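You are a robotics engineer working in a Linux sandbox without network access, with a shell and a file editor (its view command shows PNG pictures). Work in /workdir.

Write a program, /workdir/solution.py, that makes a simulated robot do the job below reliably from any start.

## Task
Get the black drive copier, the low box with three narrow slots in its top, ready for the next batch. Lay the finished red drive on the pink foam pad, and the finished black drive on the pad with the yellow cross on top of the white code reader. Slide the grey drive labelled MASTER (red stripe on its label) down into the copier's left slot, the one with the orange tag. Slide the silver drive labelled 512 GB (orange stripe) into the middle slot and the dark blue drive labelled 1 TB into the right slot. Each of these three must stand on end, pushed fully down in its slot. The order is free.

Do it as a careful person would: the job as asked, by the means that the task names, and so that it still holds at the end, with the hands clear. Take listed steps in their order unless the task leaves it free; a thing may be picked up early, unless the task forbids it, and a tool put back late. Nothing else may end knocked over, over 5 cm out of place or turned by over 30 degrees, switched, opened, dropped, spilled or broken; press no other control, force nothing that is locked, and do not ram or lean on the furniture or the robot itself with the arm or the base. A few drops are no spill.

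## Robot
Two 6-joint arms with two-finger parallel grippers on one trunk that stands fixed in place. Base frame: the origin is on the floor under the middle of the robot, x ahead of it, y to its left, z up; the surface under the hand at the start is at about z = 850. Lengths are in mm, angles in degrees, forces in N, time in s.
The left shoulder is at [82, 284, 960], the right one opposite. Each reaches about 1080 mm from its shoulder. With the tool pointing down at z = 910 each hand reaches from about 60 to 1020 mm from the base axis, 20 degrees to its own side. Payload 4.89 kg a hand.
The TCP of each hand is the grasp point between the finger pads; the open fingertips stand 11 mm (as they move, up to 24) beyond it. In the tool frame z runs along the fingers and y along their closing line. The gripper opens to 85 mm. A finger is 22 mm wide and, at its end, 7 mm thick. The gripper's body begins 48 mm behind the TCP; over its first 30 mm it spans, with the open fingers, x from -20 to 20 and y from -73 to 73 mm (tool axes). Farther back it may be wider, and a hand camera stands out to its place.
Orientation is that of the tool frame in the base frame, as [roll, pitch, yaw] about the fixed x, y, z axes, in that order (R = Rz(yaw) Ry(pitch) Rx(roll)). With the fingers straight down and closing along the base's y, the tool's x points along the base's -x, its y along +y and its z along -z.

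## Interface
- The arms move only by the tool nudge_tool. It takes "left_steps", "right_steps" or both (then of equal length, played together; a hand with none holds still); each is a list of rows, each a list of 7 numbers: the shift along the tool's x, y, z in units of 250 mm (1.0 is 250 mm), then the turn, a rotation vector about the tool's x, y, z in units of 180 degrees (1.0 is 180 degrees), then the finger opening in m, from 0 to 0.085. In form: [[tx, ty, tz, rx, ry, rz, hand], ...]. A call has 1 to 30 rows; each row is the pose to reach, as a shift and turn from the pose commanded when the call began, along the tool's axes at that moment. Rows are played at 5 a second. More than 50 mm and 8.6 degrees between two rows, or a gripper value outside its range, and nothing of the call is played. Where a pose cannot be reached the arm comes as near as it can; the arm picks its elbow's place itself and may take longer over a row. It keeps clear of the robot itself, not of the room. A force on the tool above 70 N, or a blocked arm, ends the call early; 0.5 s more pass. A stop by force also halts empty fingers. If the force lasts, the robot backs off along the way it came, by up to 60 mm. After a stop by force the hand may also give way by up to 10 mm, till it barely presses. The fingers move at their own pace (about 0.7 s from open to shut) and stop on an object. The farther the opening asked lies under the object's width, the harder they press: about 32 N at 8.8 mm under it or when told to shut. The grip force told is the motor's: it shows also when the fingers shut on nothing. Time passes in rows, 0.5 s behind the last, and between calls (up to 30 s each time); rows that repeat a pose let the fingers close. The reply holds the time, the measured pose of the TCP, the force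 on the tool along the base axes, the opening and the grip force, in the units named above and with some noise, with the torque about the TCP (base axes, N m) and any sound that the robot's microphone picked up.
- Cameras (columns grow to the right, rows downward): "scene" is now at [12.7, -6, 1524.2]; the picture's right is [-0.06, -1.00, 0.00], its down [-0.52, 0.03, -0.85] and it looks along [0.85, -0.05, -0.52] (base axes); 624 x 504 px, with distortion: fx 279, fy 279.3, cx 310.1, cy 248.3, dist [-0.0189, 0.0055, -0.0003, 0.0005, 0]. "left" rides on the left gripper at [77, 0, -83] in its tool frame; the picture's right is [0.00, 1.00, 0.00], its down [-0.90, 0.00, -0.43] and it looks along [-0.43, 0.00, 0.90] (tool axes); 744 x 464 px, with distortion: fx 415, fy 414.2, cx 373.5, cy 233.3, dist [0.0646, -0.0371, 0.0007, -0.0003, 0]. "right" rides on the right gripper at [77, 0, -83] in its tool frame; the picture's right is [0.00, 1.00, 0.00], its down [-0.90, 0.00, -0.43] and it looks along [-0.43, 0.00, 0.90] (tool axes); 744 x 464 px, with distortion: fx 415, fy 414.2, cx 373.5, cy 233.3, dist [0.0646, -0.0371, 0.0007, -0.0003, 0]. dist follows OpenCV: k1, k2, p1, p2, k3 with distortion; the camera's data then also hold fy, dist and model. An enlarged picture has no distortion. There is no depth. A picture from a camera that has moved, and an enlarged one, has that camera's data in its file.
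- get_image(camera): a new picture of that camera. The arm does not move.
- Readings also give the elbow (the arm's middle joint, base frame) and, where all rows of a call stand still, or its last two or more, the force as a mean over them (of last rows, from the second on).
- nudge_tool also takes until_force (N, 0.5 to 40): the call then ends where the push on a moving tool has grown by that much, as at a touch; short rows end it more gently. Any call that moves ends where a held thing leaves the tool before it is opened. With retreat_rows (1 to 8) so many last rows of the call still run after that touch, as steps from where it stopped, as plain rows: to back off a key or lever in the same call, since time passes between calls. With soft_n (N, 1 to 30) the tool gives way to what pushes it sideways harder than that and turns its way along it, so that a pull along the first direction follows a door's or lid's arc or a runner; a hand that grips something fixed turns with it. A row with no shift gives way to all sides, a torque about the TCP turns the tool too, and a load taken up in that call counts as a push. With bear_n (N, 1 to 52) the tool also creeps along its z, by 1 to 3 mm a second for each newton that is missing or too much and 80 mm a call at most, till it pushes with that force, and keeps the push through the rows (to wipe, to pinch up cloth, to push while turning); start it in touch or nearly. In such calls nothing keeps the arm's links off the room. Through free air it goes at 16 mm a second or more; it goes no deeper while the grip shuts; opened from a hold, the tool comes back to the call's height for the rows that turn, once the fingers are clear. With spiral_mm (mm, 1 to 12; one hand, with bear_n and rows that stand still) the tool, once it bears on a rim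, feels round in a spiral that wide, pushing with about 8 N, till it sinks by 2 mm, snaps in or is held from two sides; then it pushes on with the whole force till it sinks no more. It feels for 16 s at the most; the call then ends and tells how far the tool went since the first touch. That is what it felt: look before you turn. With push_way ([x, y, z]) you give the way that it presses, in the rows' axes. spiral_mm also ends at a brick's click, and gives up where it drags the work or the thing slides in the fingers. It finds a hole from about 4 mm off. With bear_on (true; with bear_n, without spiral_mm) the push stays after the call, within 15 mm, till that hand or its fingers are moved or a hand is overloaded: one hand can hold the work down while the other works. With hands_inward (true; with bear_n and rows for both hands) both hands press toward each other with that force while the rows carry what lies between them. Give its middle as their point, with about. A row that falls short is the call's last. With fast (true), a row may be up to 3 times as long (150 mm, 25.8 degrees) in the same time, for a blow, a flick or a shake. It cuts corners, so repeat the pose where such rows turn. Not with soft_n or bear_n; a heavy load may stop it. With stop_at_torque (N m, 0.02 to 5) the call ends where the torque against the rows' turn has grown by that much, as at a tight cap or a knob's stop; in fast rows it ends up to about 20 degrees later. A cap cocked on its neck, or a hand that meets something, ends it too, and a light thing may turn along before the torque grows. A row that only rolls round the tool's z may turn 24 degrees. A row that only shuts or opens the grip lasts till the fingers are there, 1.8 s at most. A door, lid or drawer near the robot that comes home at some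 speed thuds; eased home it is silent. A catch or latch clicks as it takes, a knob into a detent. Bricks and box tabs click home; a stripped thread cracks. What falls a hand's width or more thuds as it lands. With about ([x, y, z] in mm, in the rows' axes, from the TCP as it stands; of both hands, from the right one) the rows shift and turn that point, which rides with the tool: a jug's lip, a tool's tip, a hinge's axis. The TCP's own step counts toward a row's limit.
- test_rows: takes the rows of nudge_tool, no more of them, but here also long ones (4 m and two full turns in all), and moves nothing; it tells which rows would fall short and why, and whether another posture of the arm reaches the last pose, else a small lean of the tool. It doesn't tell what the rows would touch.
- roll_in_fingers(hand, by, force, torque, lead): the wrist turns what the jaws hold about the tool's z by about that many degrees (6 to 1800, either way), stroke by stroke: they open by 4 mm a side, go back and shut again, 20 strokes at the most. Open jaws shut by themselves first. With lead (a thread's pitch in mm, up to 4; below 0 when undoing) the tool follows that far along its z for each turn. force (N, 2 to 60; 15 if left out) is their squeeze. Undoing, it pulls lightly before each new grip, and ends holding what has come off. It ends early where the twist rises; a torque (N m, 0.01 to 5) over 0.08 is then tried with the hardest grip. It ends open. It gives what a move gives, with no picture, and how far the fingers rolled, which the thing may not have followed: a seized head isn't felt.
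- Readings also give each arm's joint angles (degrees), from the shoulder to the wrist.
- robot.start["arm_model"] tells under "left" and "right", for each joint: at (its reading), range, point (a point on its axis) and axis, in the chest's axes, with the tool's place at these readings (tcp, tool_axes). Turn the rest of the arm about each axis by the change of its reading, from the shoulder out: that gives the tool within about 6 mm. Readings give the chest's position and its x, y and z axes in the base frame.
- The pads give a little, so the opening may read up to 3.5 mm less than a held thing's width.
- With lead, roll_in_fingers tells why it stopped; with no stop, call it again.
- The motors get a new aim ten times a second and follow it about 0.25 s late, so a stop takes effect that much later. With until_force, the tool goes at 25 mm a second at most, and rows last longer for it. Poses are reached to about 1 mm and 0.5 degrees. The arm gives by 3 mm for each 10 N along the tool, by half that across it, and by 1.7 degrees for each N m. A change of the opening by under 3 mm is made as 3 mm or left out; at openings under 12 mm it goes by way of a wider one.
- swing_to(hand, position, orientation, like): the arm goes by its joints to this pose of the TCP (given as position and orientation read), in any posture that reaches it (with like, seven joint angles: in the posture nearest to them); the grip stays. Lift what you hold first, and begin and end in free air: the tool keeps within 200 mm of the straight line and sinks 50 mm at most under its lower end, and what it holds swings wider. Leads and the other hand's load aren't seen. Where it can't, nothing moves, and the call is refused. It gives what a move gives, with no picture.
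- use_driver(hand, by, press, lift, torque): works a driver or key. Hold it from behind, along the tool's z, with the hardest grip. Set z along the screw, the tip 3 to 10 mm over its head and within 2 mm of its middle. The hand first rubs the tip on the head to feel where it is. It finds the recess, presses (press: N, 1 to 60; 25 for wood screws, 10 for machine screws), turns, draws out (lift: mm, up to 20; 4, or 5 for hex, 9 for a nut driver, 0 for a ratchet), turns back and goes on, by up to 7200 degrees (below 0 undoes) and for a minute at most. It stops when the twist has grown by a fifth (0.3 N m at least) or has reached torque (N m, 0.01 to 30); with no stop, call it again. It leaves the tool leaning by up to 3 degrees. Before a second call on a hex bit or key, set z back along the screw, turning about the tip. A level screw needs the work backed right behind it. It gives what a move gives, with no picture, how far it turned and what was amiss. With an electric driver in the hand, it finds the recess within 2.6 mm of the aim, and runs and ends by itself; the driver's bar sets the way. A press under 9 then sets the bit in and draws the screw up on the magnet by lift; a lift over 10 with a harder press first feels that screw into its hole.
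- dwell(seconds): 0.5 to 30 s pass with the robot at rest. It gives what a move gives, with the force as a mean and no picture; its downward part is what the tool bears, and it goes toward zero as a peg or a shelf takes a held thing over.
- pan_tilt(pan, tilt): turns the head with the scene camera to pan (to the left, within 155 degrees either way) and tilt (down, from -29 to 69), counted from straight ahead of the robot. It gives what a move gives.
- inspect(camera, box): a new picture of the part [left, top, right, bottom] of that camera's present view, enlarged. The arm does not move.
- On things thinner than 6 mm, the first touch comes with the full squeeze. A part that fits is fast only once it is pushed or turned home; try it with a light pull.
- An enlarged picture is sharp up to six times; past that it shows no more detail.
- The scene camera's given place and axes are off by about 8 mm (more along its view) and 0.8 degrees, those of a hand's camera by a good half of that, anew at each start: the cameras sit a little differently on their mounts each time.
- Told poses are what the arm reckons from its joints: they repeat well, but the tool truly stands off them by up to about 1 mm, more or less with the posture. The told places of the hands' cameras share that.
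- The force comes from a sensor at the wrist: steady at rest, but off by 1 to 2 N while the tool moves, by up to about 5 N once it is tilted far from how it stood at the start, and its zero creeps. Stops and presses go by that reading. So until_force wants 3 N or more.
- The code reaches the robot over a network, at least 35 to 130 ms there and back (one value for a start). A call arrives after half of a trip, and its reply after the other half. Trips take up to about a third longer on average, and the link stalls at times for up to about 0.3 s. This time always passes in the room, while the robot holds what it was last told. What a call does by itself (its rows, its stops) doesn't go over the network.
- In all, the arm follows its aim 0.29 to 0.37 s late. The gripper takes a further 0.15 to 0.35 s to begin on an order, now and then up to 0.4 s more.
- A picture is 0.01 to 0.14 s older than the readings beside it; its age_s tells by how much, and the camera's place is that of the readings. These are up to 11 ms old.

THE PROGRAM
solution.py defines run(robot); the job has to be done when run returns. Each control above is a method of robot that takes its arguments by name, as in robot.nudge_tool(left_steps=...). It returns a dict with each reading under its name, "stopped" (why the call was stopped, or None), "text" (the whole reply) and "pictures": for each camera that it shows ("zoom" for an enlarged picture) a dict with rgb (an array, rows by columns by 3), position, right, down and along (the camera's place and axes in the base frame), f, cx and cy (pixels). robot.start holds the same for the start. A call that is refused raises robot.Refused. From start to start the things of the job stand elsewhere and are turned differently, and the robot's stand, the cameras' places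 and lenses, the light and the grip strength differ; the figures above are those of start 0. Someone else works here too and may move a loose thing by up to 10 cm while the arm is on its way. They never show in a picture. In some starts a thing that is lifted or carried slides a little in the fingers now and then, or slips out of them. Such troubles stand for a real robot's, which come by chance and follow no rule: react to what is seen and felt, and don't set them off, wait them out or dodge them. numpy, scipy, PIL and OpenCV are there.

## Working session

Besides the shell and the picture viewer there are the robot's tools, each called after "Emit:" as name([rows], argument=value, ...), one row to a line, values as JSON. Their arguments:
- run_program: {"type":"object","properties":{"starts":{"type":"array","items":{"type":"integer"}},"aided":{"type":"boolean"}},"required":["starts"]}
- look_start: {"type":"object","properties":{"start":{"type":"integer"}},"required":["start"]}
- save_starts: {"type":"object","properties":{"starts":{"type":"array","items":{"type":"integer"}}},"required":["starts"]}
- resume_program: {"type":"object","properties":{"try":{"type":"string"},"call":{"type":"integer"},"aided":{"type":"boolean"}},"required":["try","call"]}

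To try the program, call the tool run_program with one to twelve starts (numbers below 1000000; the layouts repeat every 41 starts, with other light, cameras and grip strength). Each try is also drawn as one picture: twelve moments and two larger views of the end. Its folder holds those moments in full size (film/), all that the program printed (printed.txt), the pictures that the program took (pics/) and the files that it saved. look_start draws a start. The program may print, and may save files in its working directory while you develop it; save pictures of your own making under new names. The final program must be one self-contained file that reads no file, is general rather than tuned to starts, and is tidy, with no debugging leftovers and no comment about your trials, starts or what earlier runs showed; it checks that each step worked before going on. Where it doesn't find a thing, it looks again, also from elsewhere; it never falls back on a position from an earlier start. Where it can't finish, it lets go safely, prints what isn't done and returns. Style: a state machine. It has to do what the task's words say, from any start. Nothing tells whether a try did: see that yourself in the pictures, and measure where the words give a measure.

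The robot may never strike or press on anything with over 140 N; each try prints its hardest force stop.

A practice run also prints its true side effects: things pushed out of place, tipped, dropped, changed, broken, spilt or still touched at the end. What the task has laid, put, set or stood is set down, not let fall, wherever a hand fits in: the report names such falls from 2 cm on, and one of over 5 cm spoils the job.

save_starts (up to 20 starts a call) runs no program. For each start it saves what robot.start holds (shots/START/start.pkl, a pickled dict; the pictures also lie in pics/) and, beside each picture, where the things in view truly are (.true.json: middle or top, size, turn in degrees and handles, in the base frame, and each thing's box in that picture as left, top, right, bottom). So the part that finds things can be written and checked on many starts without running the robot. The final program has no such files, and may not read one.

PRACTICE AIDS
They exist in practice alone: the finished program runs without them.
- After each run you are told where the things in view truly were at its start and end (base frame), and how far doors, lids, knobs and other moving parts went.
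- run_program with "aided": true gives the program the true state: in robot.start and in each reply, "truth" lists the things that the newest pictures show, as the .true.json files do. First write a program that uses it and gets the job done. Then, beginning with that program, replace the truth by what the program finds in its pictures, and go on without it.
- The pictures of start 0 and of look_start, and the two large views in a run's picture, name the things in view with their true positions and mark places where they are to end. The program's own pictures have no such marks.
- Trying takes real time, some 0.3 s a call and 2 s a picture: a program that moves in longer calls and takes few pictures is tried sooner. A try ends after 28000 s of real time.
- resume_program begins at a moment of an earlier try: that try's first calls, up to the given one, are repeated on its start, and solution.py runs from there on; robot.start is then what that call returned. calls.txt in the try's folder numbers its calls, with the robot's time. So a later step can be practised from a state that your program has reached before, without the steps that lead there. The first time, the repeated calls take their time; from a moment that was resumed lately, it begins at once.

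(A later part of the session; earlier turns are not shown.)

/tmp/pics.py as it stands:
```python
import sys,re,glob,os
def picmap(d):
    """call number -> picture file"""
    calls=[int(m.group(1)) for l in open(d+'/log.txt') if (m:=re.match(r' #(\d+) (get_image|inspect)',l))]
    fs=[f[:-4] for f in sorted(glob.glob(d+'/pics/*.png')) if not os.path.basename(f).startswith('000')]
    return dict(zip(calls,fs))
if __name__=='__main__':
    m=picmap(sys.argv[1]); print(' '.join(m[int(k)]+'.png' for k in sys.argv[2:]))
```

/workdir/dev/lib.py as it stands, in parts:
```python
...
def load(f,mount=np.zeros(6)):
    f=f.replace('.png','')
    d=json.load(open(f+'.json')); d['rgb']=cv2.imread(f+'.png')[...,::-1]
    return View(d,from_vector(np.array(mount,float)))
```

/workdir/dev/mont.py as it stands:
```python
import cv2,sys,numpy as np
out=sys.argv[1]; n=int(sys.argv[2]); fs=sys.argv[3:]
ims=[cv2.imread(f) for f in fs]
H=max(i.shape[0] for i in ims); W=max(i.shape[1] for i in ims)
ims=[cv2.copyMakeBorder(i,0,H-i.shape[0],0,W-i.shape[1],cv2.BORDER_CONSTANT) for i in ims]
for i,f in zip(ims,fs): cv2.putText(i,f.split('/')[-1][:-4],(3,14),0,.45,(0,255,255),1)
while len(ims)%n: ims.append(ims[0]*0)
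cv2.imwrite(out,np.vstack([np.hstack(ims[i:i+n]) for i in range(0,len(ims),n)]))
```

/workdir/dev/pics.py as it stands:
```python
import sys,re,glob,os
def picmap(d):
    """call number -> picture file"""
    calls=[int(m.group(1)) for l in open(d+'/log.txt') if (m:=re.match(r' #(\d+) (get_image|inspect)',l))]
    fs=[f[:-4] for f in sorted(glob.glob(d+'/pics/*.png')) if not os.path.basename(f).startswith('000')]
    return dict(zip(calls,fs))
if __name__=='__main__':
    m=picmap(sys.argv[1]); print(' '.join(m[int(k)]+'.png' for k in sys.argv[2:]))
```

```bash
cd /workdir && cat > dev/after.sh <<'EOF'
# after.sh run pattern picks : pictures after the first line matching pattern
python3 /workdir/dev/pics.py runs/$1 $(awk "/$2/{f=1} f" runs/$1/log.txt | grep -o "^ #[0-9]* \(get_image\|inspect\)" | tr -dc '0-9\n' | sed -n "$3")
EOF
awk '/FAULT red/{f=1} f' runs/020_start1036/log.txt | grep -v "None$" | cut -c1-150 | head -48; python3 dev/mont.py /tmp/m.png 3 $(sh dev/after.sh 020_start1036 "FAULT red" '2p;3p;6p') $(sh dev/after.sh 020_start1039 "FAULT red" '2p;3p;4p')
```

```text
FAULT red 10 of 22
 #28 t47.3 l n12 [726.6, 92.1, 995.2] [-179.8, -20.0, -129.7] F[1.3, 1.1, 0.5] g76.0/0.1  
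 #29 t48.8 l n1 [726.6, 92.1, 995.3] [-179.8, -20.0, -129.7] F[1.3, 1.0, 0.5] g58.0/0.2  
LAY (red): the drive left the fingers
STATE: recover red t 48.8
 #30 t50.1 l n1 [726.6, 92.1, 995.3] [-179.8, -20.0, -129.7] F[1.3, 1.1, 0.3] g84.8/0.0  
 #31 t51.6 l n4 [735.6, 104.1, 1037.5] [-179.8, -19.9, -129.7] F[0.3, 1.4, -0.3] g84.8/0.0  
STATE: search red t 51.6
 #32 t55.4 l n15 [379.1, 460.3, 1201.1] [179.8, 0.0, -180.0] F[0.9, 0.5, -0.1] g84.8/0.0  
 #33 inspect {'camera': 'scene', 'box': [206, 177, 353, 296]}
    back [529.7 132.1 934.8] yaw 21.0 tilt 180.0 err [-71.3 -15.9  73.8] tyaw -158.0 ttilt 173
    back [546.1 135.2 916.8] yaw 21.0 tilt 180.0 err [-54.9 -12.8  55.8] tyaw -158.0 ttilt 173
 #34 inspect {'camera': 'scene', 'box': [171, 206, 336, 339]}
    back [529.2 133.6 934.8] yaw 21.0 tilt 180.0 err [-71.8 -14.4  73.8] tyaw -158.0 ttilt 173
    back [546.9 135.5 916.8] yaw 21.0 tilt 180.0 err [-54.1 -12.5  55.8] tyaw -158.0 ttilt 173
 #35 inspect {'camera': 'scene', 'box': [275, 211, 444, 348]}
 #36 inspect {'camera': 'scene', 'box': [73, 192, 257, 340]}
 #37 inspect {'camera': 'scene', 'box': [359, 206, 558, 367]}
 #38 inspect {'camera': 'scene', 'box': [211, 168, 338, 271]}
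    label red [970.   30.7 919.5] yaw -108.6 tilt 19.9 like 0.52 sup 0.74 err [126.   95.7 -15.5] tyaw -96.0 ttilt 0
 #39 inspect {'camera': 'scene', 'box': [250, 152, 354, 236]}
    label red [1016.8   29.   891.7] yaw -106.2 tilt 17.1 like 0.53 sup 0.74 err [172.8  94.  -43.3] tyaw -96.0 ttilt 0
STATE: choose red t 55.4
STATE: examine red t 55.4
 #40 t115.2 l n19 [952.7, 61.2, 1031.9] [-180.0, 29.9, 155.3] F[1.9, 0.0, -0.5] g84.8/0.0  
 #41 get_image {'camera': 'left'}
STATE: search red t 115.2
 #42 t124.4 l n19 [380.8, 462.9, 1198.4] [-179.6, 0.3, 179.7] F[0.3, 0.2, -0.2] g84.8/0.1  
 #43 inspect {'camera': 'scene', 'box': [245, 150, 359, 242]}
    label red [1062.8   29.7  870.3] yaw -90.2 tilt 90.2 like 0.53 sup 0.74 err [218.8  94.7 -64.7] tyaw -96.0 ttilt 0
    label red [1047.5   23.5  878.9] yaw -115.1 tilt 47.3 like 0.52 sup 0.71 err [203.5  88.5 -56.1] tyaw -96.0 ttilt 0
    label red [912.6  27.4 962.9] yaw -109.0 tilt 42.2 like 0.52 sup 0.71 err [68.6 92.4 27.9] tyaw -96.0 ttilt 0
 #44 inspect {'camera': 'scene', 'box': [251, 150, 355, 234]}
    label red [1065.2   29.1  870.1] yaw -88.7 tilt 86.7 like 0.53 sup 0.76 err [221.2  94.1 -64.9] tyaw -96.0 ttilt 0
    label red [1017.8   26.1  900.9] yaw -65.7 tilt 72.5 like 0.52 sup 0.69 err [173.8  91.1 -34.1] tyaw -96.0 ttilt 0
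STATE: choose red t 124.4
STATE: examine red t 124.4
 #45 t140.5 l n20 [963.3, 29.7, 985.6] [179.5, 43.1, -178.3] F[0.4, -0.6, 0.2] g84.8/0.0  
 #46 get_image {'camera': 'left'}
STATE: search red t 140.5
 #47 t150.7 l n20 [381.3, 462.8, 1199.3] [-179.8, 0.3, 179.9] F[0.8, 0.4, -0.1] g84.8/0.1  
 #48 inspect {'camera': 'scene', 'box': [248, 150, 357, 238]}
    label red [1140.5   28.2  816.2] yaw -108.1 tilt 19.1 like 0.54 sup 0.69 err [ 296.5   93.2 -118.8] tyaw -96.0 ttilt 0
 #49 inspect {'camera': 'scene', 'box': [251, 151, 355, 235]}
    label red [1156.8   27.8  813.4] yaw -81.5 tilt 82.2 like 0.53 sup 0.69 err [ 312.8   92.8 -121.6] tyaw -96.0 ttilt 0
    label red [1111.7   28.6  841. ] yaw -85.0 tilt 87.4 like 0.53 sup 0.71 err [267.7  93.6 -94. ] tyaw -96.0 ttilt 0
    label red [1197.5   23.6  785.2] yaw -110.3 tilt 43.6 like 0.53 sup 0.71 err [ 353.5   88.6 -149.8] tyaw -96.0 ttilt 0
    label red [1207.1   26.5  778.3] yaw -97.7 tilt 10.5 like 0.52 sup 0.69 err [ 363.1   91.5 -156.7] tyaw -96.0 ttilt 0
```

View /tmp/m.png

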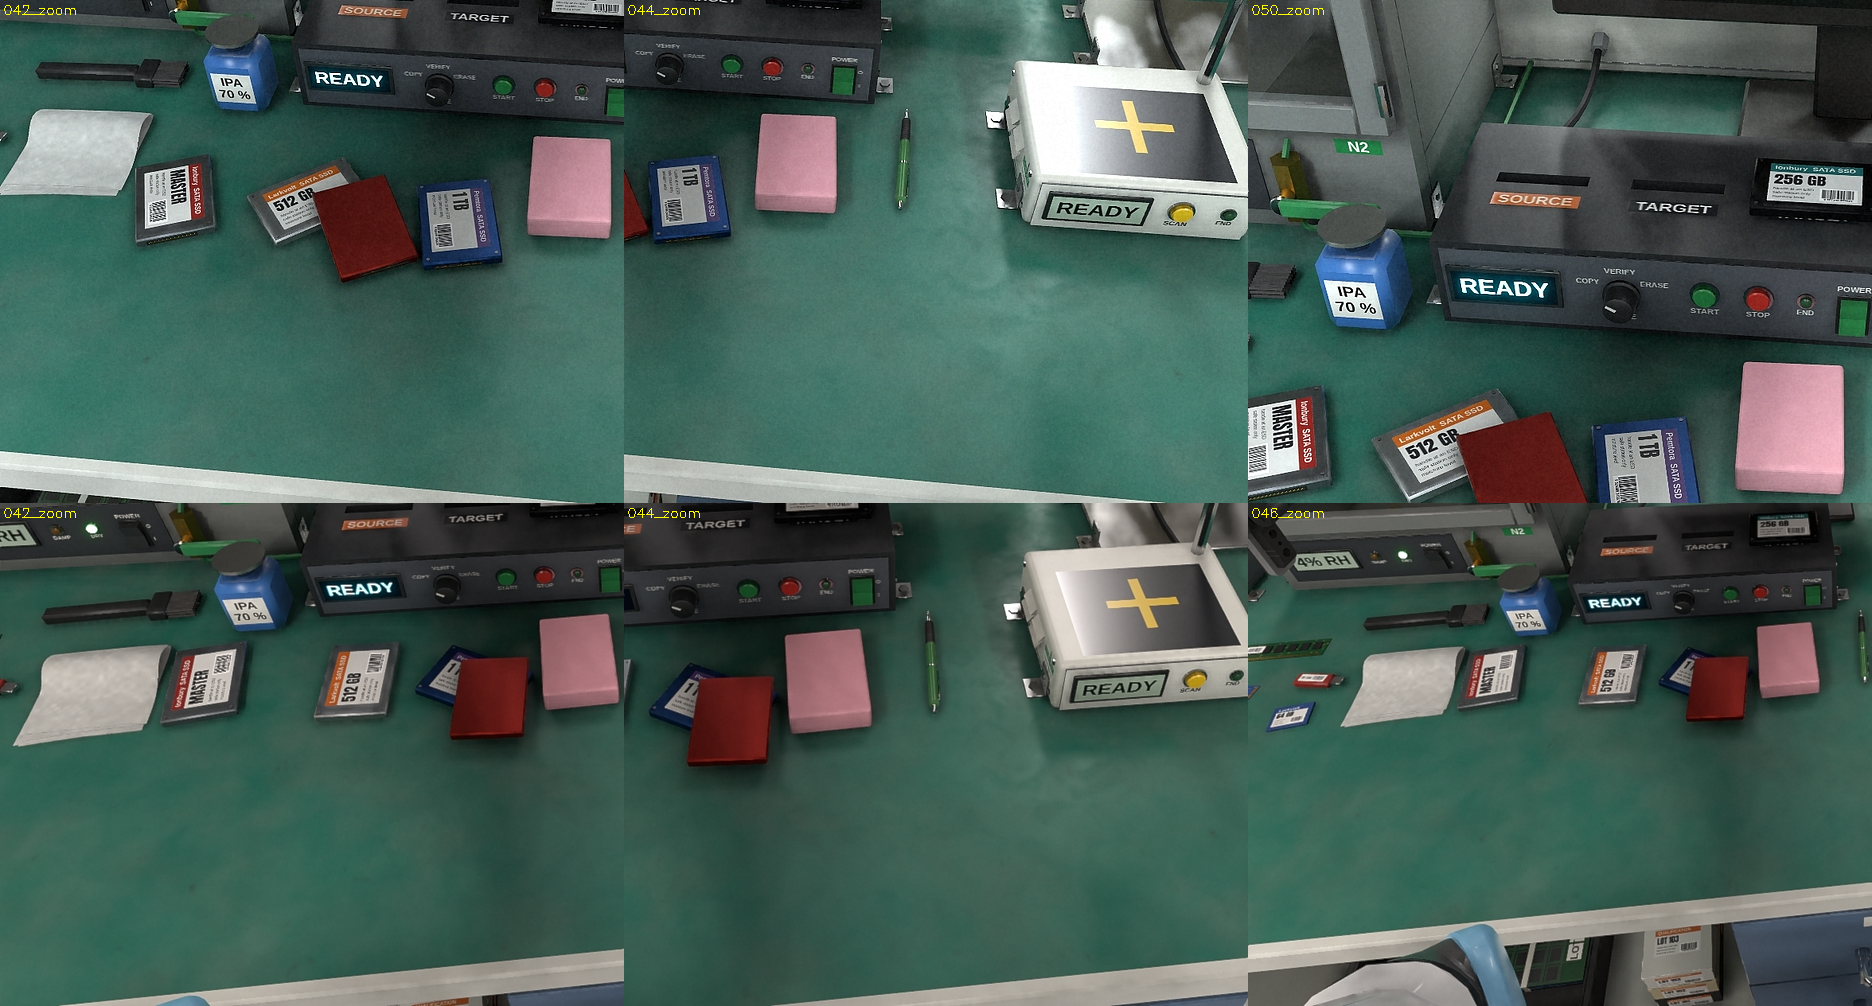

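```bash
cd /workdir && echo 1046; awk '/FAULT blue/{f=1} f' runs/020_start1046/log.txt | grep -A1 "plan \|get_image" | grep "plan\|label blue \[" | cut -c1-130 | sed -n '1,12p'; echo 1038;  awk '/FAULT black/{f=1} f' runs/020_start1038/log.txt | grep -A3 "STATE: examine black" | grep "label" | cut -c1-130; grep -h "^    bench" runs/020_start10{38,46}/log.txt | cut -c1-70; echo 1051; grep -n "FAULT\|STATE: drag\|foam \[" runs/020_start1051/log.txt | cut -c1-120;  grep "^ #" runs/020_start1051/log.txt | grep -v "until_force\|left the tool" | grep "stopped" | cut -c1-200
```

```text
1046
    plan [  0.   -0.  -11.6 180.    0.    0. ] 81 copier [-330.  -200.   -75.2] yaw 0.0 tilt 180.0 cpu 0.3
    plan [  0.   -0.  -11.6 180.    0.    0. ] 81 copier [-330.  -200.   -75.2] yaw 0.0 tilt 180.0 cpu 0.3
    plan [  0.   -0.  -11.6 180.    0.    0. ] 81 copier [-330.  -200.   -75.2] yaw 0.0 tilt 180.0 cpu 0.3
    plan [  0.   -0.  -11.6 180.    0.    0. ] 81 copier [-330.  -200.   -75.2] yaw 0.0 tilt 180.0 cpu 0.3
    plan [  0.   -0.  -11.6 180.    0.    0. ] 81 copier [-330.  -200.   -75.2] yaw 0.0 tilt 180.0 cpu 0.2
    plan [  0.   -0.  -11.6 180.    0.    0. ] 81 copier [-330.  -200.   -75.2] yaw 0.0 tilt 180.0 cpu 0.3
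    plan [  0.   -0.  -11.6 180.    0.    0. ] 81 copier [-330.  -200.   -75.2] yaw 0.0 tilt 180.0 cpu 0.3
    plan [  0.   -0.  -11.6 180.    0.    0. ] 81 copier [-330.  -200.   -75.2] yaw 0.0 tilt 180.0 cpu 0.3
    plan [  0.   -0.  -11.6 180.    0.    0. ] 81 copier [-330.  -200.   -75.2] yaw 0.0 tilt 180.0 cpu 0.3
    plan [  0.   -0.  -11.6 180.    0.    0. ] 81 copier [-330.  -200.   -75.2] yaw 0.0 tilt 180.0 cpu 0.3
    plan [  0.   -0.  -11.6 180.    0.    0. ] 81 copier [-330.  -200.   -75.2] yaw 0.0 tilt 180.0 cpu 0.3
    plan [  0.   -0.  -11.6 180.    0.    0. ] 81 copier [-330.  -200.   -75.2] yaw 0.0 tilt 180.0 cpu 0.3
1038
    label black [ 470.5 -176.8  899.8] yaw -12.0 tilt 90.1 like 0.97 sup 1.00 err [ 0.5  0.2 -0.2] tyaw -179.0 ttilt 90
    bench {'copier': '[813.6  -0.6 930. ] yaw -4.2 tilt 0.0', 'reader'
    bench {'copier': '[833.9 -17.7 930. ] yaw -5.3 tilt 0.0', 'reader'
1051
59:    foam [ 573.9 -107.   862.5] yaw -5.0 tilt 0.0 err [-0.1 -1.  -0.5] tyaw None ttilt None
66:    plan [ 0.   0.  11.6 -0.   0.   0. ] 81 foam [ 0.   0.  17.2] yaw 0.0 tilt 0.0 cpu 0.4
79:FAULT red 15 of 22
111:STATE: drag red t 74.2
173:    plan [ 0.   0.  11.6 -0.   0.   0. ] 81 foam [ 0.   0.  17.2] yaw 0.0 tilt 0.0 cpu 1.2
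190:    foam [ 573.5 -106.9  862.5] yaw -4.8 tilt 0.0 err [-0.5 -0.9 -0.5] tyaw None ttilt None
219:FAULT black 16 of 18
401:FAULT silver 10 of 19
437:STATE: drag silver t 361.5
636:FAULT blue 16 of 21
1028:FAULT master 15 of 26
1137:    foam [ 506.7 -181.5  862.5] yaw 12.3 tilt 0.0 err [-1.3 -0.5 -0.5] tyaw None ttilt None
1194:    foam [ 506.9 -181.7  862.5] yaw 12.2 tilt 0.0 err [-1.1 -0.7 -0.5] tyaw None ttilt None
```

```bash
cd /workdir && python3 - <<'EOF'
import glob,json,os
last=None
for f in sorted(glob.glob('runs/020_start1051/pics/*.true.json')):
    for t in json.load(open(f))['things']:
        if t['name']=='antistatic foam pad' and t['centre']!=last:
            last=t['centre']; print(os.path.basename(f),last)
print(len(glob.glob('runs/020_start1051/pics/*.true.json')))
EOF
python3 dev/mont.py /tmp/m.png 4 $(sh dev/after.sh 020_start1038 "FAULT black" '2p;3p') $(sh dev/after.sh 020_start1051 "FAULT silver" '1p;3p;4p;5p') $(sh dev/after.sh 020_start1051 "FAULT blue" '1p') $(sh dev/after.sh 020_start1051 "FAULT master" '1p'); python3 -c "
import cv2;i=cv2.imread('/tmp/m.png');cv2.imwrite('/tmp/m.png',cv2.resize(i,None,fx=.6,fy=.6,interpolation=cv2.INTER_AREA))"
```

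```text
0
```

View /tmp/m.png

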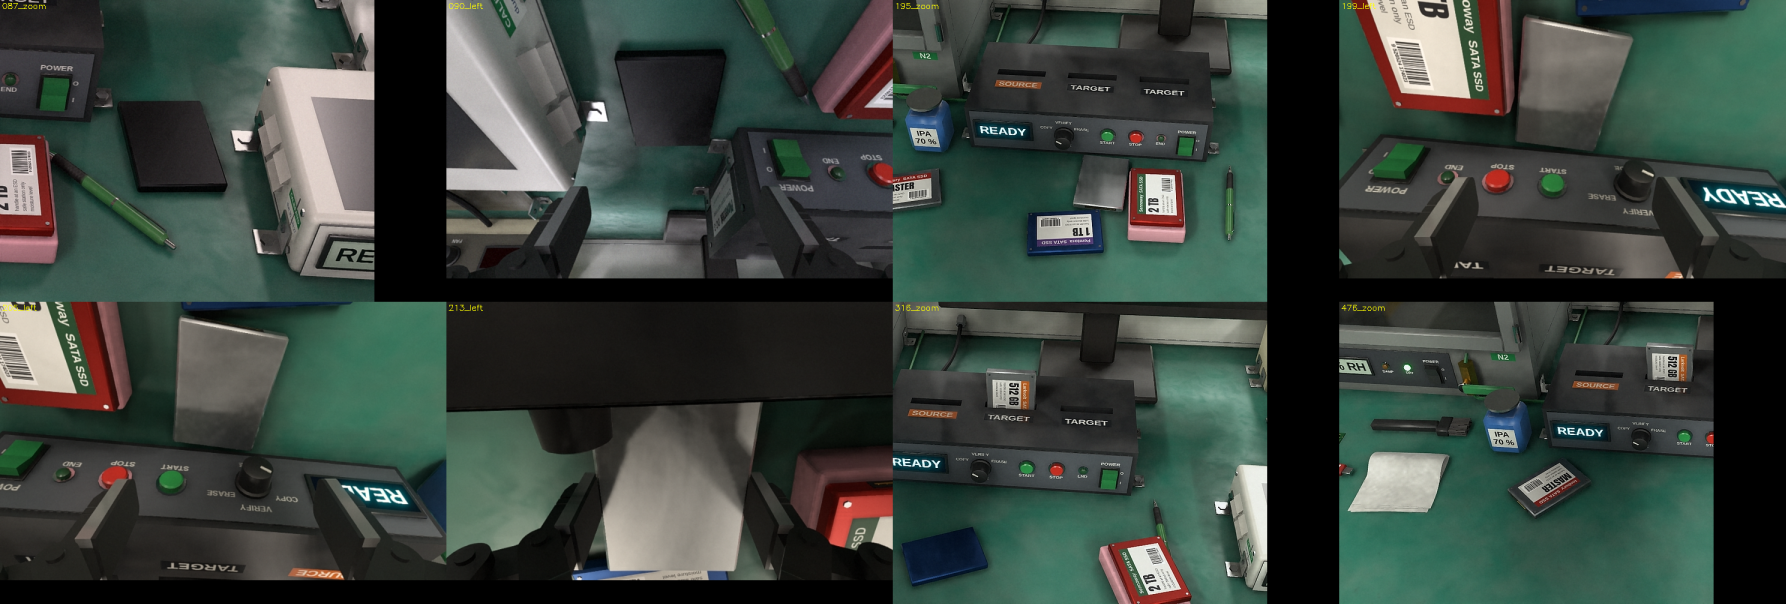

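```bash
cd /workdir && ls && wc -l src/*.py && cat dev/build.sh && cat src/a_geometry.py
```

```text
dev
pics
runs
shots
solution.py
src
src_v1
src_v2
src_v3
start0
view
   92 src/a_geometry.py
  430 src/b_vision.py
  247 src/c_arm.py
  639 src/d_job.py
 1408 total
cd /workdir; cat src/a_geometry.py src/b_vision.py src/c_arm.py src/d_job.py > solution.py
for f in "$@"; do cat dev/$f.py >> solution.py; done
python3 -c "import solution" && wc -l solution.py
"""Get the drive copier ready for the next batch.

The two finished drives are lifted off the copier and laid on their pads. Each new drive
is turned on the bench until its connector faces the robot, taken with the hand leaning
45 degrees, swung upright and slid into its slot. Lengths are in mm, angles in degrees,
and a pose is a 4 x 4 matrix in the base frame unless it is said to be in another.
"""
import functools
import itertools
from dataclasses import dataclass
from enum import Enum, auto

import cv2
import numpy as np
from scipy.optimize import least_squares, minimize
from scipy.spatial import ConvexHull
from scipy.spatial.transform import Rotation

BENCH_TOP = 850.0
COPIER_TOP = BENCH_TOP + 80
READER_TOP = BENCH_TOP + 62
DRIVE = np.array([100.0, 70.0, 9.5])    # its x points to the connector, its z out of the label
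FOAM = np.array([108.0, 73.0, 25.0])
SLOT_DEPTH = 40.0
SLOT_OFFSET = {"silver": 0.0, "blue": -110.0, "master": 110.0}    # left of the middle slot
FINISHED = ("red", "black")
DRIVES = FINISHED + tuple(SLOT_OFFSET)


# ---------------------------------------------------------------- geometry

inverse = np.linalg.inv
norm = np.linalg.norm


def shift(x=0.0, y=0.0, z=0.0):
    pose = np.eye(4)
    pose[:3, 3] = x, y, z
    return pose


def turn(axes, angles):
    pose = np.eye(4)
    pose[:3, :3] = Rotation.from_euler(axes, angles, degrees=True).as_matrix()
    return pose


def from_vector(vector):
    """The pose given by a shift followed by a rotation vector."""
    pose = shift(*vector[:3])
    pose[:3, :3] = cv2.Rodrigues(np.radians(vector[3:]))[0]
    return pose


def to_vector(pose):
    return np.r_[pose[:3, 3], Rotation.from_matrix(pose[:3, :3]).as_rotvec(degrees=True)]


def apply(pose, points):
    return np.asarray(points, float) @ pose[:3, :3].T + pose[:3, 3]


def apart(first, second):
    """Distance and angle between two poses."""
    vector = to_vector(inverse(first) @ second)
    return norm(vector[:3]), norm(vector[3:])


def near(first, second, distance, angle):
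    return bool(np.all(np.array(apart(first, second)) <= (distance, angle)))


def yaw_of(pose):
    return np.degrees(np.arctan2(pose[1, 0], pose[0, 0]))


def corners(pose, size):
    return apply(pose, np.array(list(itertools.product((-0.5, 0.5), repeat=3))) * size)


def tilt_of(pose):
    return np.degrees(np.arccos(np.clip(pose[2, 2], -1, 1)))


def levelled(pose, height):
    return shift(*pose[:2, 3], height) @ turn("z", yaw_of(pose))


FLIPPED = turn("x", 180)
UPRIGHT = turn("ZY", [180, 90])    # a drive with its connector down and its label to the robot
```

```bash
cd /workdir && cat src/b_vision.py
```

```text
# ---------------------------------------------------------------- vision

def tones(rgb):
    """Log brightness and two log colour ratios: exposure and colour cast only offset them."""
    mix = np.array([[1 / 3, 1 / 3, 1 / 3], [1, -1, 0], [0, 1, -1]], np.float32)
    return np.log(np.asarray(rgb, np.float32) + 15) @ mix.T


def light(rgb):
    """Roughly linear brightness, in which a blurred edge keeps its place."""
    return (np.asarray(rgb, np.float32) @ np.float32([0.3, 0.59, 0.11]) / 255) ** 1.6


class View:
    """An undistorted picture. `mount` corrects the camera pose that the robot tells."""

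    def __init__(self, picture, mount):
        self.focal = picture["f"]
        self.lens = np.array([[self.focal, 0, picture["cx"]],
                              [0, picture.get("fy", self.focal), picture["cy"]], [0, 0, 1]])
        self.told = shift(*picture["position"])
        axes = np.column_stack([picture[key] for key in ("right", "down", "along")])
        self.told[:3, :3] = Rotation.from_matrix(axes).as_matrix()
        self.pose = self.told @ mount
        rgb = np.ascontiguousarray(picture["rgb"], np.uint8)
        self.size = rgb.shape[1::-1]
        distortion = np.array(picture.get("dist", np.zeros(5)), float)
        maps = cv2.initUndistortRectifyMap(self.lens, distortion, None, self.lens, self.size,
                                           cv2.CV_32FC1)
        self.rgb = cv2.remap(rgb, *maps, cv2.INTER_CUBIC, borderMode=cv2.BORDER_REPLICATE)
        self.tones, self.light = tones(self.rgb), light(self.rgb)

    def project(self, points):
        pixels = apply(inverse(self.pose), points) @ self.lens.T
        return pixels[..., :2] / np.maximum(pixels[..., 2:], 1.0)

    def shows(self, points):
        pixels = self.project(points)
        return np.all((pixels > 1) & (pixels < np.array(self.size) - 2), axis=-1)

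    def sample(self, image, grid):
        return cv2.remap(image, self.project(grid).astype(np.float32), None, cv2.INTER_LINEAR,
                         borderMode=cv2.BORDER_REPLICATE)

    def on_level(self, pixels, height):
        rays = np.c_[pixels, np.ones(len(pixels))] @ inverse(self.lens).T @ self.pose[:3, :3].T
        return self.pose[:3, 3] + rays * (height - self.pose[2, 3]) / rays[:, 2:]

    def facing(self, pose):
        """The cosine of the angle between a pose's z axis and the way to the camera."""
        camera = apply(inverse(pose), self.pose[:3, 3])
        return camera[2] / norm(camera)

    def pixel_size(self, pose):
        return max(apply(inverse(self.pose), pose[:3, 3])[2], 50.0) / self.focal

    def offset(self, first, second):
        """The distance between two poses across the line of sight."""
        pixels = self.project([first[:3, 3], second[:3, 3]])
        return norm(pixels[0] - pixels[1]) * self.pixel_size(first)

    def smoothed(self, pose, cell):
        return cv2.GaussianBlur(self.tones, (0, 0), max(0.3, 0.4 * cell / self.pixel_size(pose)))

    def rectified(self, image, plane, half, cell):
        """The image on the x-y plane of a pose, `half` cells to each side of its origin."""
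        cells = np.array([[cell, 0, -cell * half[0]], [0, cell, -cell * half[1]], [0, 0, 1]])
        warp = self.lens @ (inverse(self.pose) @ plane)[:3, [0, 1, 3]] @ cells
        return cv2.warpPerspective(image, warp, (2 * half[0] + 1, 2 * half[1] + 1),
                                   flags=cv2.INTER_LINEAR | cv2.WARP_INVERSE_MAP,
                                   borderMode=cv2.BORDER_REPLICATE)


class Pattern:
    """The look of a flat face that lies `height` above its thing's origin.

    `patches` are coloured rectangles (x0, x1, y0, y1, rgb), of which the first holds all
    others. `edges` are the lines (x0, y0, x1, y1) that are sharp enough to measure by.
    """

    def __init__(self, patches, edges, height=0.0):
        self.patches, self.height = patches, height
        x0, x1, y0, y1, _ = patches[0]
        self.middle = shift((x0 + x1) / 2, (y0 + y1) / 2, height)
        self.extent = np.array([x1 - x0, y1 - y0]) / 2
        self.templates = {cell: self._draw(cell) for cell in (1, 2)}
        points, pieces = [], []
        for edge in edges:
            begin, end = np.c_[np.reshape(edge, (2, 2)), [height] * 2]
            count = round(np.sqrt(norm(end - begin)))
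            points += [begin + (end - begin) * (k + 0.5) / count for k in range(count)]
            pieces += [(end - begin) / count] * count
        self.points, self.pieces = np.array(points), np.array(pieces)
        self.normals = np.cross(self.pieces, [0, 0, 1]) / norm(self.pieces, axis=1)[:, None]

    def colour_at(self, points):
        rgb = np.zeros(points.shape[:-1] + (3,), np.float32) + self.patches[0][4]
        x, y = points[..., 0], points[..., 1]
        for x0, x1, y0, y1, colour in self.patches[1:]:
            rgb[(x >= x0) & (x < x1) & (y >= y0) & (y < y1)] = colour
        return rgb

    def _draw(self, cell):
        half = (self.extent // cell).astype(int)
        fine = [((np.arange(4 * (2 * n + 1)) - 1.5) / 4 - n) * cell for n in half]
        image = tones(self.colour_at(np.dstack(np.meshgrid(*fine)) + self.middle[:2, 3]))
        image = cv2.GaussianBlur(image, (0, 0), 2.0)
        return cv2.resize(image, None, fx=0.25, fy=0.25, interpolation=cv2.INTER_AREA)


def outline(x0, x1, y0, y1):
    return [(x0 + 1, y0, x1 - 1, y0), (x0 + 1, y1, x1 - 1, y1),
            (x0, y0 + 1, x0, y1 - 1), (x1, y0 + 1, x1, y1 - 1)]


PAPER = np.array([190, 186, 180])
STRIPE = {"master": (125, 42, 40), "silver": (175, 90, 42), "blue": (72, 48, 102),
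          "red": (38, 85, 50), "black": (28, 105, 110)}
CASE = {"master": (70, 70, 70), "silver": (105, 105, 104), "blue": (18, 42, 85),
        "red": (105, 24, 22), "black": (20, 20, 20)}
TITLE_END = {"master": 13, "silver": 5, "blue": -10, "red": -8, "black": 8}


def label_pattern(name, end):
    """A drive's labelled face, as far toward the connector as x = `end`."""
    stripe = np.array(STRIPE[name])
    patches = [(-44, end, -32, 32, CASE[name]), (-37, 37, -26, 26, PAPER),
               (-37, 37, 14.5, 26, stripe), (-33, 31, 17.8, 22.4, 0.6 * stripe + 0.4 * PAPER),
               (-33, TITLE_END[name], -2.5, 11, 0.42 * PAPER),
               (-33, -3, -21, -7, 0.88 * PAPER), (6, 32, -21, -7.5, 0.6 * PAPER)]
    edges = [(-36, y, min(36, end), y) for y in (-26, 14.5, 26)]
    edges += [(x, y0, x, y1) for x in (-37, 37) if x < end for y0, y1 in ((-25, 14), (16, 25))]
    return Pattern(patches, edges, DRIVE[2] / 2)


LABEL = {name: label_pattern(name, 44) for name in DRIVES}
LABEL_IN_SLOT = {name: label_pattern(name, 4) for name in SLOT_OFFSET}
HOUSING, HOLLOW, ORANGE, YELLOW = (62, 60, 62), (24, 24, 24), (205, 110, 45), (185, 145, 35)
MOUTH, TAG = (-6.75, 6.75, -37.4, 37.4), (-38.2, -21.8, -35, 35)
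SLOT = Pattern([(-14, 14, -48, 48, HOUSING), (*MOUTH, HOLLOW)], outline(*MOUTH))
TAGGED_SLOT = Pattern([(-70, 30, -52, 56, HOUSING), (*MOUTH, HOLLOW), (*TAG, ORANGE),
                       (-35, -25, -29, 29, (210, 150, 105))], outline(*MOUTH) + outline(*TAG))
CROSS = Pattern([(-44, 44, -44, 44, HOUSING), (-36, 36, -5.6, 5.6, YELLOW),
                 (-5.6, 5.6, -36, 36, YELLOW)],
                [edge for side in (-5.6, 5.6) for near_end, far_end in ((8, 35), (-8, -35))
                 for edge in ((near_end, side, far_end, side), (side, near_end, side, far_end))])

# How far a pose may be off its guess: along x, y, z, then about them.
RESTING = (30, 30, 0.2, 0.1, 0.1, 20)
LEVEL = (30, 30, 1.0, 0.3, 0.3, 20)
IN_SLOT = (30, 10, 3, 1, 2, 2)
HELD = (30, 30, 15, 0.2, 8, 20)
LOOSE = (30, 30, 15, 8, 8, 20)
FREE = (60, 60, 60, 20, 20, 20)


@dataclass
class Sighting:
    """A pattern found in one picture, with the camera's rays to its edges."""
    pattern: Pattern
    told: np.ndarray
    pose: np.ndarray
    rays: np.ndarray = None
    weights: np.ndarray = None
    likeness: float = 0.0
    support: float = 0.0

    @property
    def merit(self):
        return self.likeness + self.support

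    def misfit(self, camera, pose):
        """How far, in weighted pixels, each ray passes from its edge."""
        seen = inverse(camera) @ pose
        planes = np.cross(apply(seen, self.pattern.points), self.pattern.pieces @ seen[:3, :3].T)
        return self.weights * np.sum(planes * self.rays, axis=1) / norm(planes, axis=1)


def tempered(errors, scale):
    """Residuals whose squares add up to a loss that outliers hardly sway."""
    return np.sign(errors) * np.sqrt(np.log1p((errors / scale) ** 2))


def matches(view, pattern, guess, reach, angles, cell):
    """The best fit of the template at each angle in the guess's plane, best first."""
    template = pattern.templates[cell]
    span = int(reach / cell)
    half = template.shape[1] // 2 + span, template.shape[0] // 2 + span
    image = view.smoothed(guess, cell)
    found = []
    for angle in angles:
        pose = guess @ turn("z", angle)
        patch = view.rectified(image, pose @ pattern.middle, half, cell)
        scores = cv2.matchTemplate(patch, template, cv2.TM_CCOEFF_NORMED)
        inside = view.rectified(np.pad(np.ones(np.array(image.shape[:2]) - 2, np.uint8), 1),
                                pose @ pattern.middle, (span, span), cell)
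        _, score, _, spot = cv2.minMaxLoc(scores * inside)
        found.append((score, pose @ shift(*(np.array(spot) - span) * cell)))
    return sorted(found, key=lambda match: -match[0])


def trace_edges(view, sighting, reach, by_colour):
    """Find each piece of edge within `reach` of where the sighting's pose puts it."""
    pattern = sighting.pattern
    across = np.linspace(-1.5 * reach, 1.5 * reach, 37)
    lines = pattern.points[:, None] + across[:, None] * pattern.normals[:, None]
    profiles = np.mean([view.sample(view.tones if by_colour else view.light,
                                    apply(sighting.pose, lines + share * pattern.pieces[:, None]))
                        for share in np.linspace(-0.45, 0.45, 15)], axis=0)
    if by_colour:
        change = np.subtract(*(tones(pattern.colour_at(pattern.points + side * pattern.normals))
                               for side in (1, -1)))
        signal = np.einsum("nkc,nc->nk", profiles, change / np.sum(change ** 2, axis=1)[:, None])
    else:
        signal = profiles / (profiles.mean(axis=1)[:, None] + 0.02)
    slope = np.gradient(cv2.GaussianBlur(signal, (13, 1), 2.0), axis=1)
    slope = np.maximum(slope, -slope * (0.3 if by_colour else 1))
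    peak = 6 + np.argmax((slope * np.exp(-0.3 * (across / reach) ** 2))[:, 6:-6], axis=1)
    before, at, after = (slope[np.arange(len(peak)), peak + k] for k in (-1, 0, 1))
    fraction = np.clip((after - before) / np.maximum(2 * (2 * at - before - after), 1e-9), -2, 2)
    offset = across[peak] + fraction * (across[1] - across[0])
    spots = apply(sighting.pose, pattern.points + offset[:, None] * pattern.normals)
    rays = apply(inverse(view.pose), spots)
    sighting.rays = view.focal * rays / norm(rays, axis=1)[:, None]
    sighting.weights = (np.minimum(at / (0.025 if by_colour else 0.06), 1)
                        * view.shows(spots) * (np.abs(offset) < reach))


def refine(view, pattern, pose, freedom):
    """Fit the pose to the pattern's edges and rate the result."""
    sighting = Sighting(pattern, view.told, pose)
    pixel = view.pixel_size(pose)
    change = np.zeros(6)
    for reach, slack, by_colour in ((3.5, 2.0, True), (2.5, 0.8, True),
                                    (1.2, 0.4, False), (0.8, 0.15, False)):
        trace_edges(view, sighting, max(reach, 2 * pixel), by_colour)
        scale = max(slack / pixel, 0.4)
        change = least_squares(
            lambda v: np.r_[tempered(sighting.misfit(view.pose, pose @ from_vector(v)), scale),
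                            v / freedom], change, method="lm", max_nfev=100).x
        sighting.pose = pose @ from_vector(change)
    errors = np.abs(sighting.misfit(view.pose, sighting.pose))
    sighting.support = np.mean((sighting.weights > 0.1) & (errors < sighting.weights))
    sighting.likeness = matches(view, pattern, sighting.pose, 0, [0], 2)[0][0]
    return sighting


def best_fit(view, pattern, pose, freedom):
    """Refine a rough match from several distances and tilts: print can pass for an edge."""
    ray = pose[:3, 3] - view.pose[:3, 3]
    beginnings = [pose]
    if freedom is not LEVEL:
        beginnings += [shift(*farther * ray) @ pose for farther in (-0.05, 0.05)]
        beginnings += [pose @ turn("y", tilt) for tilt in (-6, 6)]
    matched = [matches(view, pattern, one, 4, range(-6, 7, 2), 1)[0][1] for one in beginnings]
    return max((refine(view, pattern, one, freedom) for one in matched),
               key=lambda seen: seen.merit)


def sightings(view, pattern, guess, reach, swing, freedom):
    """Yield the likely places of a pattern within `reach` and `swing` of a guess."""
    if view.facing(guess) < 0.05:
        return
    tried = []
    angles = np.arange(-(swing // 10) * 10, min(swing + 1, 180), 10)
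    for score, pose in matches(view, pattern, guess, reach, angles, 2):
        if score < 0.4 or len(tried) == 3:
            return
        if not any(near(pose, other, 25, 45) for other in tried):
            tried.append(pose)
            seen = best_fit(view, pattern, pose, freedom)
            if min(seen.likeness, seen.support) > 0.5 and seen.merit > 1.2:
                yield seen


def find(view, pattern, guess, reach, swing, freedom=LEVEL):
    return next(sightings(view, pattern, guess, reach, swing, freedom), None)


def owner(view, pose):
    """The drive that has the stripe and case colours seen at this pose."""
    def tint(*rows):
        grid = [[(x, y, DRIVE[2] / 2) for x in range(-33, 4, 2)] for y in rows]
        return np.median(view.sample(view.tones, apply(pose, grid)), axis=(0, 1))[1:]

    def agreement(name):
        known = (tones([STRIPE[name], CASE[name]]) - tones(PAPER))[:, 1:] * weights
        return np.sum(known * seen) / (norm(known) * norm(seen) + 1e-6)

    weights = np.array([[1.0], [0.6]])
    seen = (np.array([tint(17, 20, 23.5), tint(-29, -31)]) - tint(-5, -12, -23)) * weights
    best = max(DRIVES, key=agreement)
    return best if agreement(best) > 0.85 else None


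def find_label(view, name, guess, reach, swing=180, freedom=LOOSE, patterns=LABEL):
    return next((seen for seen in sightings(view, patterns[name], guess, reach, swing, freedom)
                 if owner(view, seen.pose) == name), None)


def find_tilted_label(view, name, point, reach):
    """A label within `reach` of a point, whichever way it faces."""
    planes = [shift(*point) @ turn("ZY", [heading, tilt])
              for tilt, step in ((0, 360), (20, 60), (42, 30), (66, 24), (90, 20))
              for heading in range(0, 360, step)]
    fits = [matches(view, LABEL[name], plane, reach, range(0, 360, 10), 2)[0]
            for plane in planes if view.facing(plane) > 0.25]
    found = [find_label(view, name, pose, 6, 0, FREE)
             for _, pose in sorted(fits, key=lambda fit: -fit[0])[:8]]
    return max(filter(None, found), key=lambda seen: seen.merit, default=None)


def find_back(view, name, point, reach):
    """The pose of a level drive that lies on its label: a plain face within four edges."""
    cell = 2.5
    half_length, half_width = (DRIVE[:2] / 2 / cell).astype(int)
    border = half_length + 2
    half = int(reach / cell) + border
    face = shift(*point) @ shift(z=DRIVE[2] / 2)
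    image = view.smoothed(face, cell)
    fits = []
    for angle in range(-90, 90, 3):
        patch = view.rectified(image, face @ turn("z", angle), (half, half), cell)
        along, across = (np.minimum(norm(np.gradient(patch, axis=axis), axis=2) / 0.08, 1)
                         for axis in (1, 0))
        ends = cv2.blur(along, (1, 2 * half_width - 3))
        sides = cv2.blur(across, (2 * half_length - 3, 1))
        rims = [np.roll(edge, sign * offset, axis) for sign in (1, -1)
                for edge, offset, axis in ((ends, half_length, 1), (sides, half_width, 0))]
        inner = 2 * half_length - 5, 2 * half_width - 5
        off_colour = norm((cv2.blur(patch, inner) - tones(CASE[name]))[..., 1:], axis=2)
        scores = ((np.min(rims, axis=0) + np.mean(rims, axis=0)) / 2
                  - cv2.blur(np.maximum(along, across), inner) - np.maximum(off_colour - 0.25, 0))
        _, score, _, spot = cv2.minMaxLoc(scores[border:-border, border:-border])
        fits.append((score, turn("z", angle) @ shift(*(np.array(spot) + border - half) * cell)))
    score, pose = max(fits, key=lambda fit: fit[0])
    return shift(*point) @ pose @ FLIPPED if score > 0.35 else None


def adjust(leeway, seen, places, freedom=None):
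    """Fit a camera's mount to sightings by name; with a freedom, fit the things' places too."""
    free = list(places) if freedom else []
    spread = np.concatenate([leeway] + [freedom] * len(free))

    def unpack(values):
        mount, *changes = (from_vector(vector) for vector in values.reshape(-1, 6))
        return mount, places | {name: places[name] @ change for name, change in zip(free, changes)}

    def errors(values):
        mount, poses = unpack(values)
        return np.concatenate([one.misfit(one.told @ mount, poses[name]) for name, one in seen])

    values = np.zeros(len(spread))
    for scale in (12, 4, 1.5):
        values = least_squares(lambda v: np.r_[tempered(errors(v), scale), v / spread], values).x
    return unpack(values)


def blob_outline(mask):
    """Points along the rim of the mask's largest patch, and that patch's area."""
    mask = cv2.morphologyEx(mask.astype(np.uint8), cv2.MORPH_OPEN, np.ones((7, 7), np.uint8))
    rims, _ = cv2.findContours(mask, cv2.RETR_EXTERNAL, cv2.CHAIN_APPROX_NONE)
    if not rims:
        return None, 0.0
    rim = max(rims, key=cv2.contourArea)
    return rim[::max(1, len(rim) // 120), 0].astype(float), cv2.contourArea(rim)


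def fit_box(view, rim, size, guess):
    """Shift and turn a level box till it encloses the rim; parts of it may be hidden."""
    def placed(values):
        return shift(*values[:2]) @ guess @ turn("z", values[2])

    def errors(values):
        pixels = view.project(corners(placed(values), size))
        sides = ConvexHull(pixels).equations
        outside = np.max(rim @ sides[:, :2].T + sides[:, 2], axis=1) * view.pixel_size(guess)
        return np.r_[np.where(outside > 0, outside / 2, np.tanh(outside / 2)), values / 30]

    fit = least_squares(errors, np.zeros(3), max_nfev=30)
    return fit.cost / len(rim), placed(fit.x)


def find_foam(view, last=None):
    """The pose of the pink pad; of two that fit equally, the one near its `last` pose."""
    _, redness, greenness = cv2.split(cv2.GaussianBlur(view.tones, (0, 0), 1.2))
    rim, area = blob_outline((redness > 0.18) & (redness < 0.75) & (greenness < 0.12)
                             & (view.rgb[..., 1] > 35))
    if rim is None:
        return None
    middle = shift(*view.on_level(rim, BENCH_TOP + FOAM[2] / 2).mean(axis=0))
    if area * view.pixel_size(middle) ** 2 < 1500:
        return None
    cost, pose = min((fit_box(view, rim, FOAM - 1, middle @ turn("z", angle))
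                      for angle in range(-60, 91, 30)), key=lambda fit: fit[0])
    if last is not None:
        other_cost, other = fit_box(view, rim, FOAM - 1, last)
        if other_cost < cost + 0.05:
            cost, pose = other_cost, other
    return pose if cost < 0.45 else None


def mat_share(view, points):
    """How many of these points show the bare green mat."""
    seen = view.sample(view.tones, np.reshape(points, (1, -1, 3)))[0]
    return np.mean((seen[:, 1] < -0.15) & (seen[:, 2] > -0.12))


class Head:
    """The scene camera."""

    def __init__(self, robot):
        self.robot = robot
        self.mount = np.eye(4)
        self.overview = robot.start["pictures"]["scene"]

    def turn_to(self, pan, tilt):
        self.robot.pan_tilt(pan=pan, tilt=tilt)
        self.overview = self.robot.get_image(camera="scene")["pictures"]["scene"]

    def look(self, point, size):
        """A picture enlarged to a box of this size about the point."""
        whole = View(self.overview, self.mount)
        pixels, frame = whole.project(corners(shift(*point), size)), np.array(whole.size)
        half = frame / 2 * np.clip(np.max(np.ptp(pixels, axis=0) / frame), 1 / 6, 1)
        middle = np.clip((pixels.min(axis=0) + pixels.max(axis=0)) / 2, half, frame - half)
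        box = np.r_[middle - half, middle + half].round().astype(int).tolist()
        return View(self.robot.inspect(camera="scene", box=box)["pictures"]["zoom"], self.mount)
```

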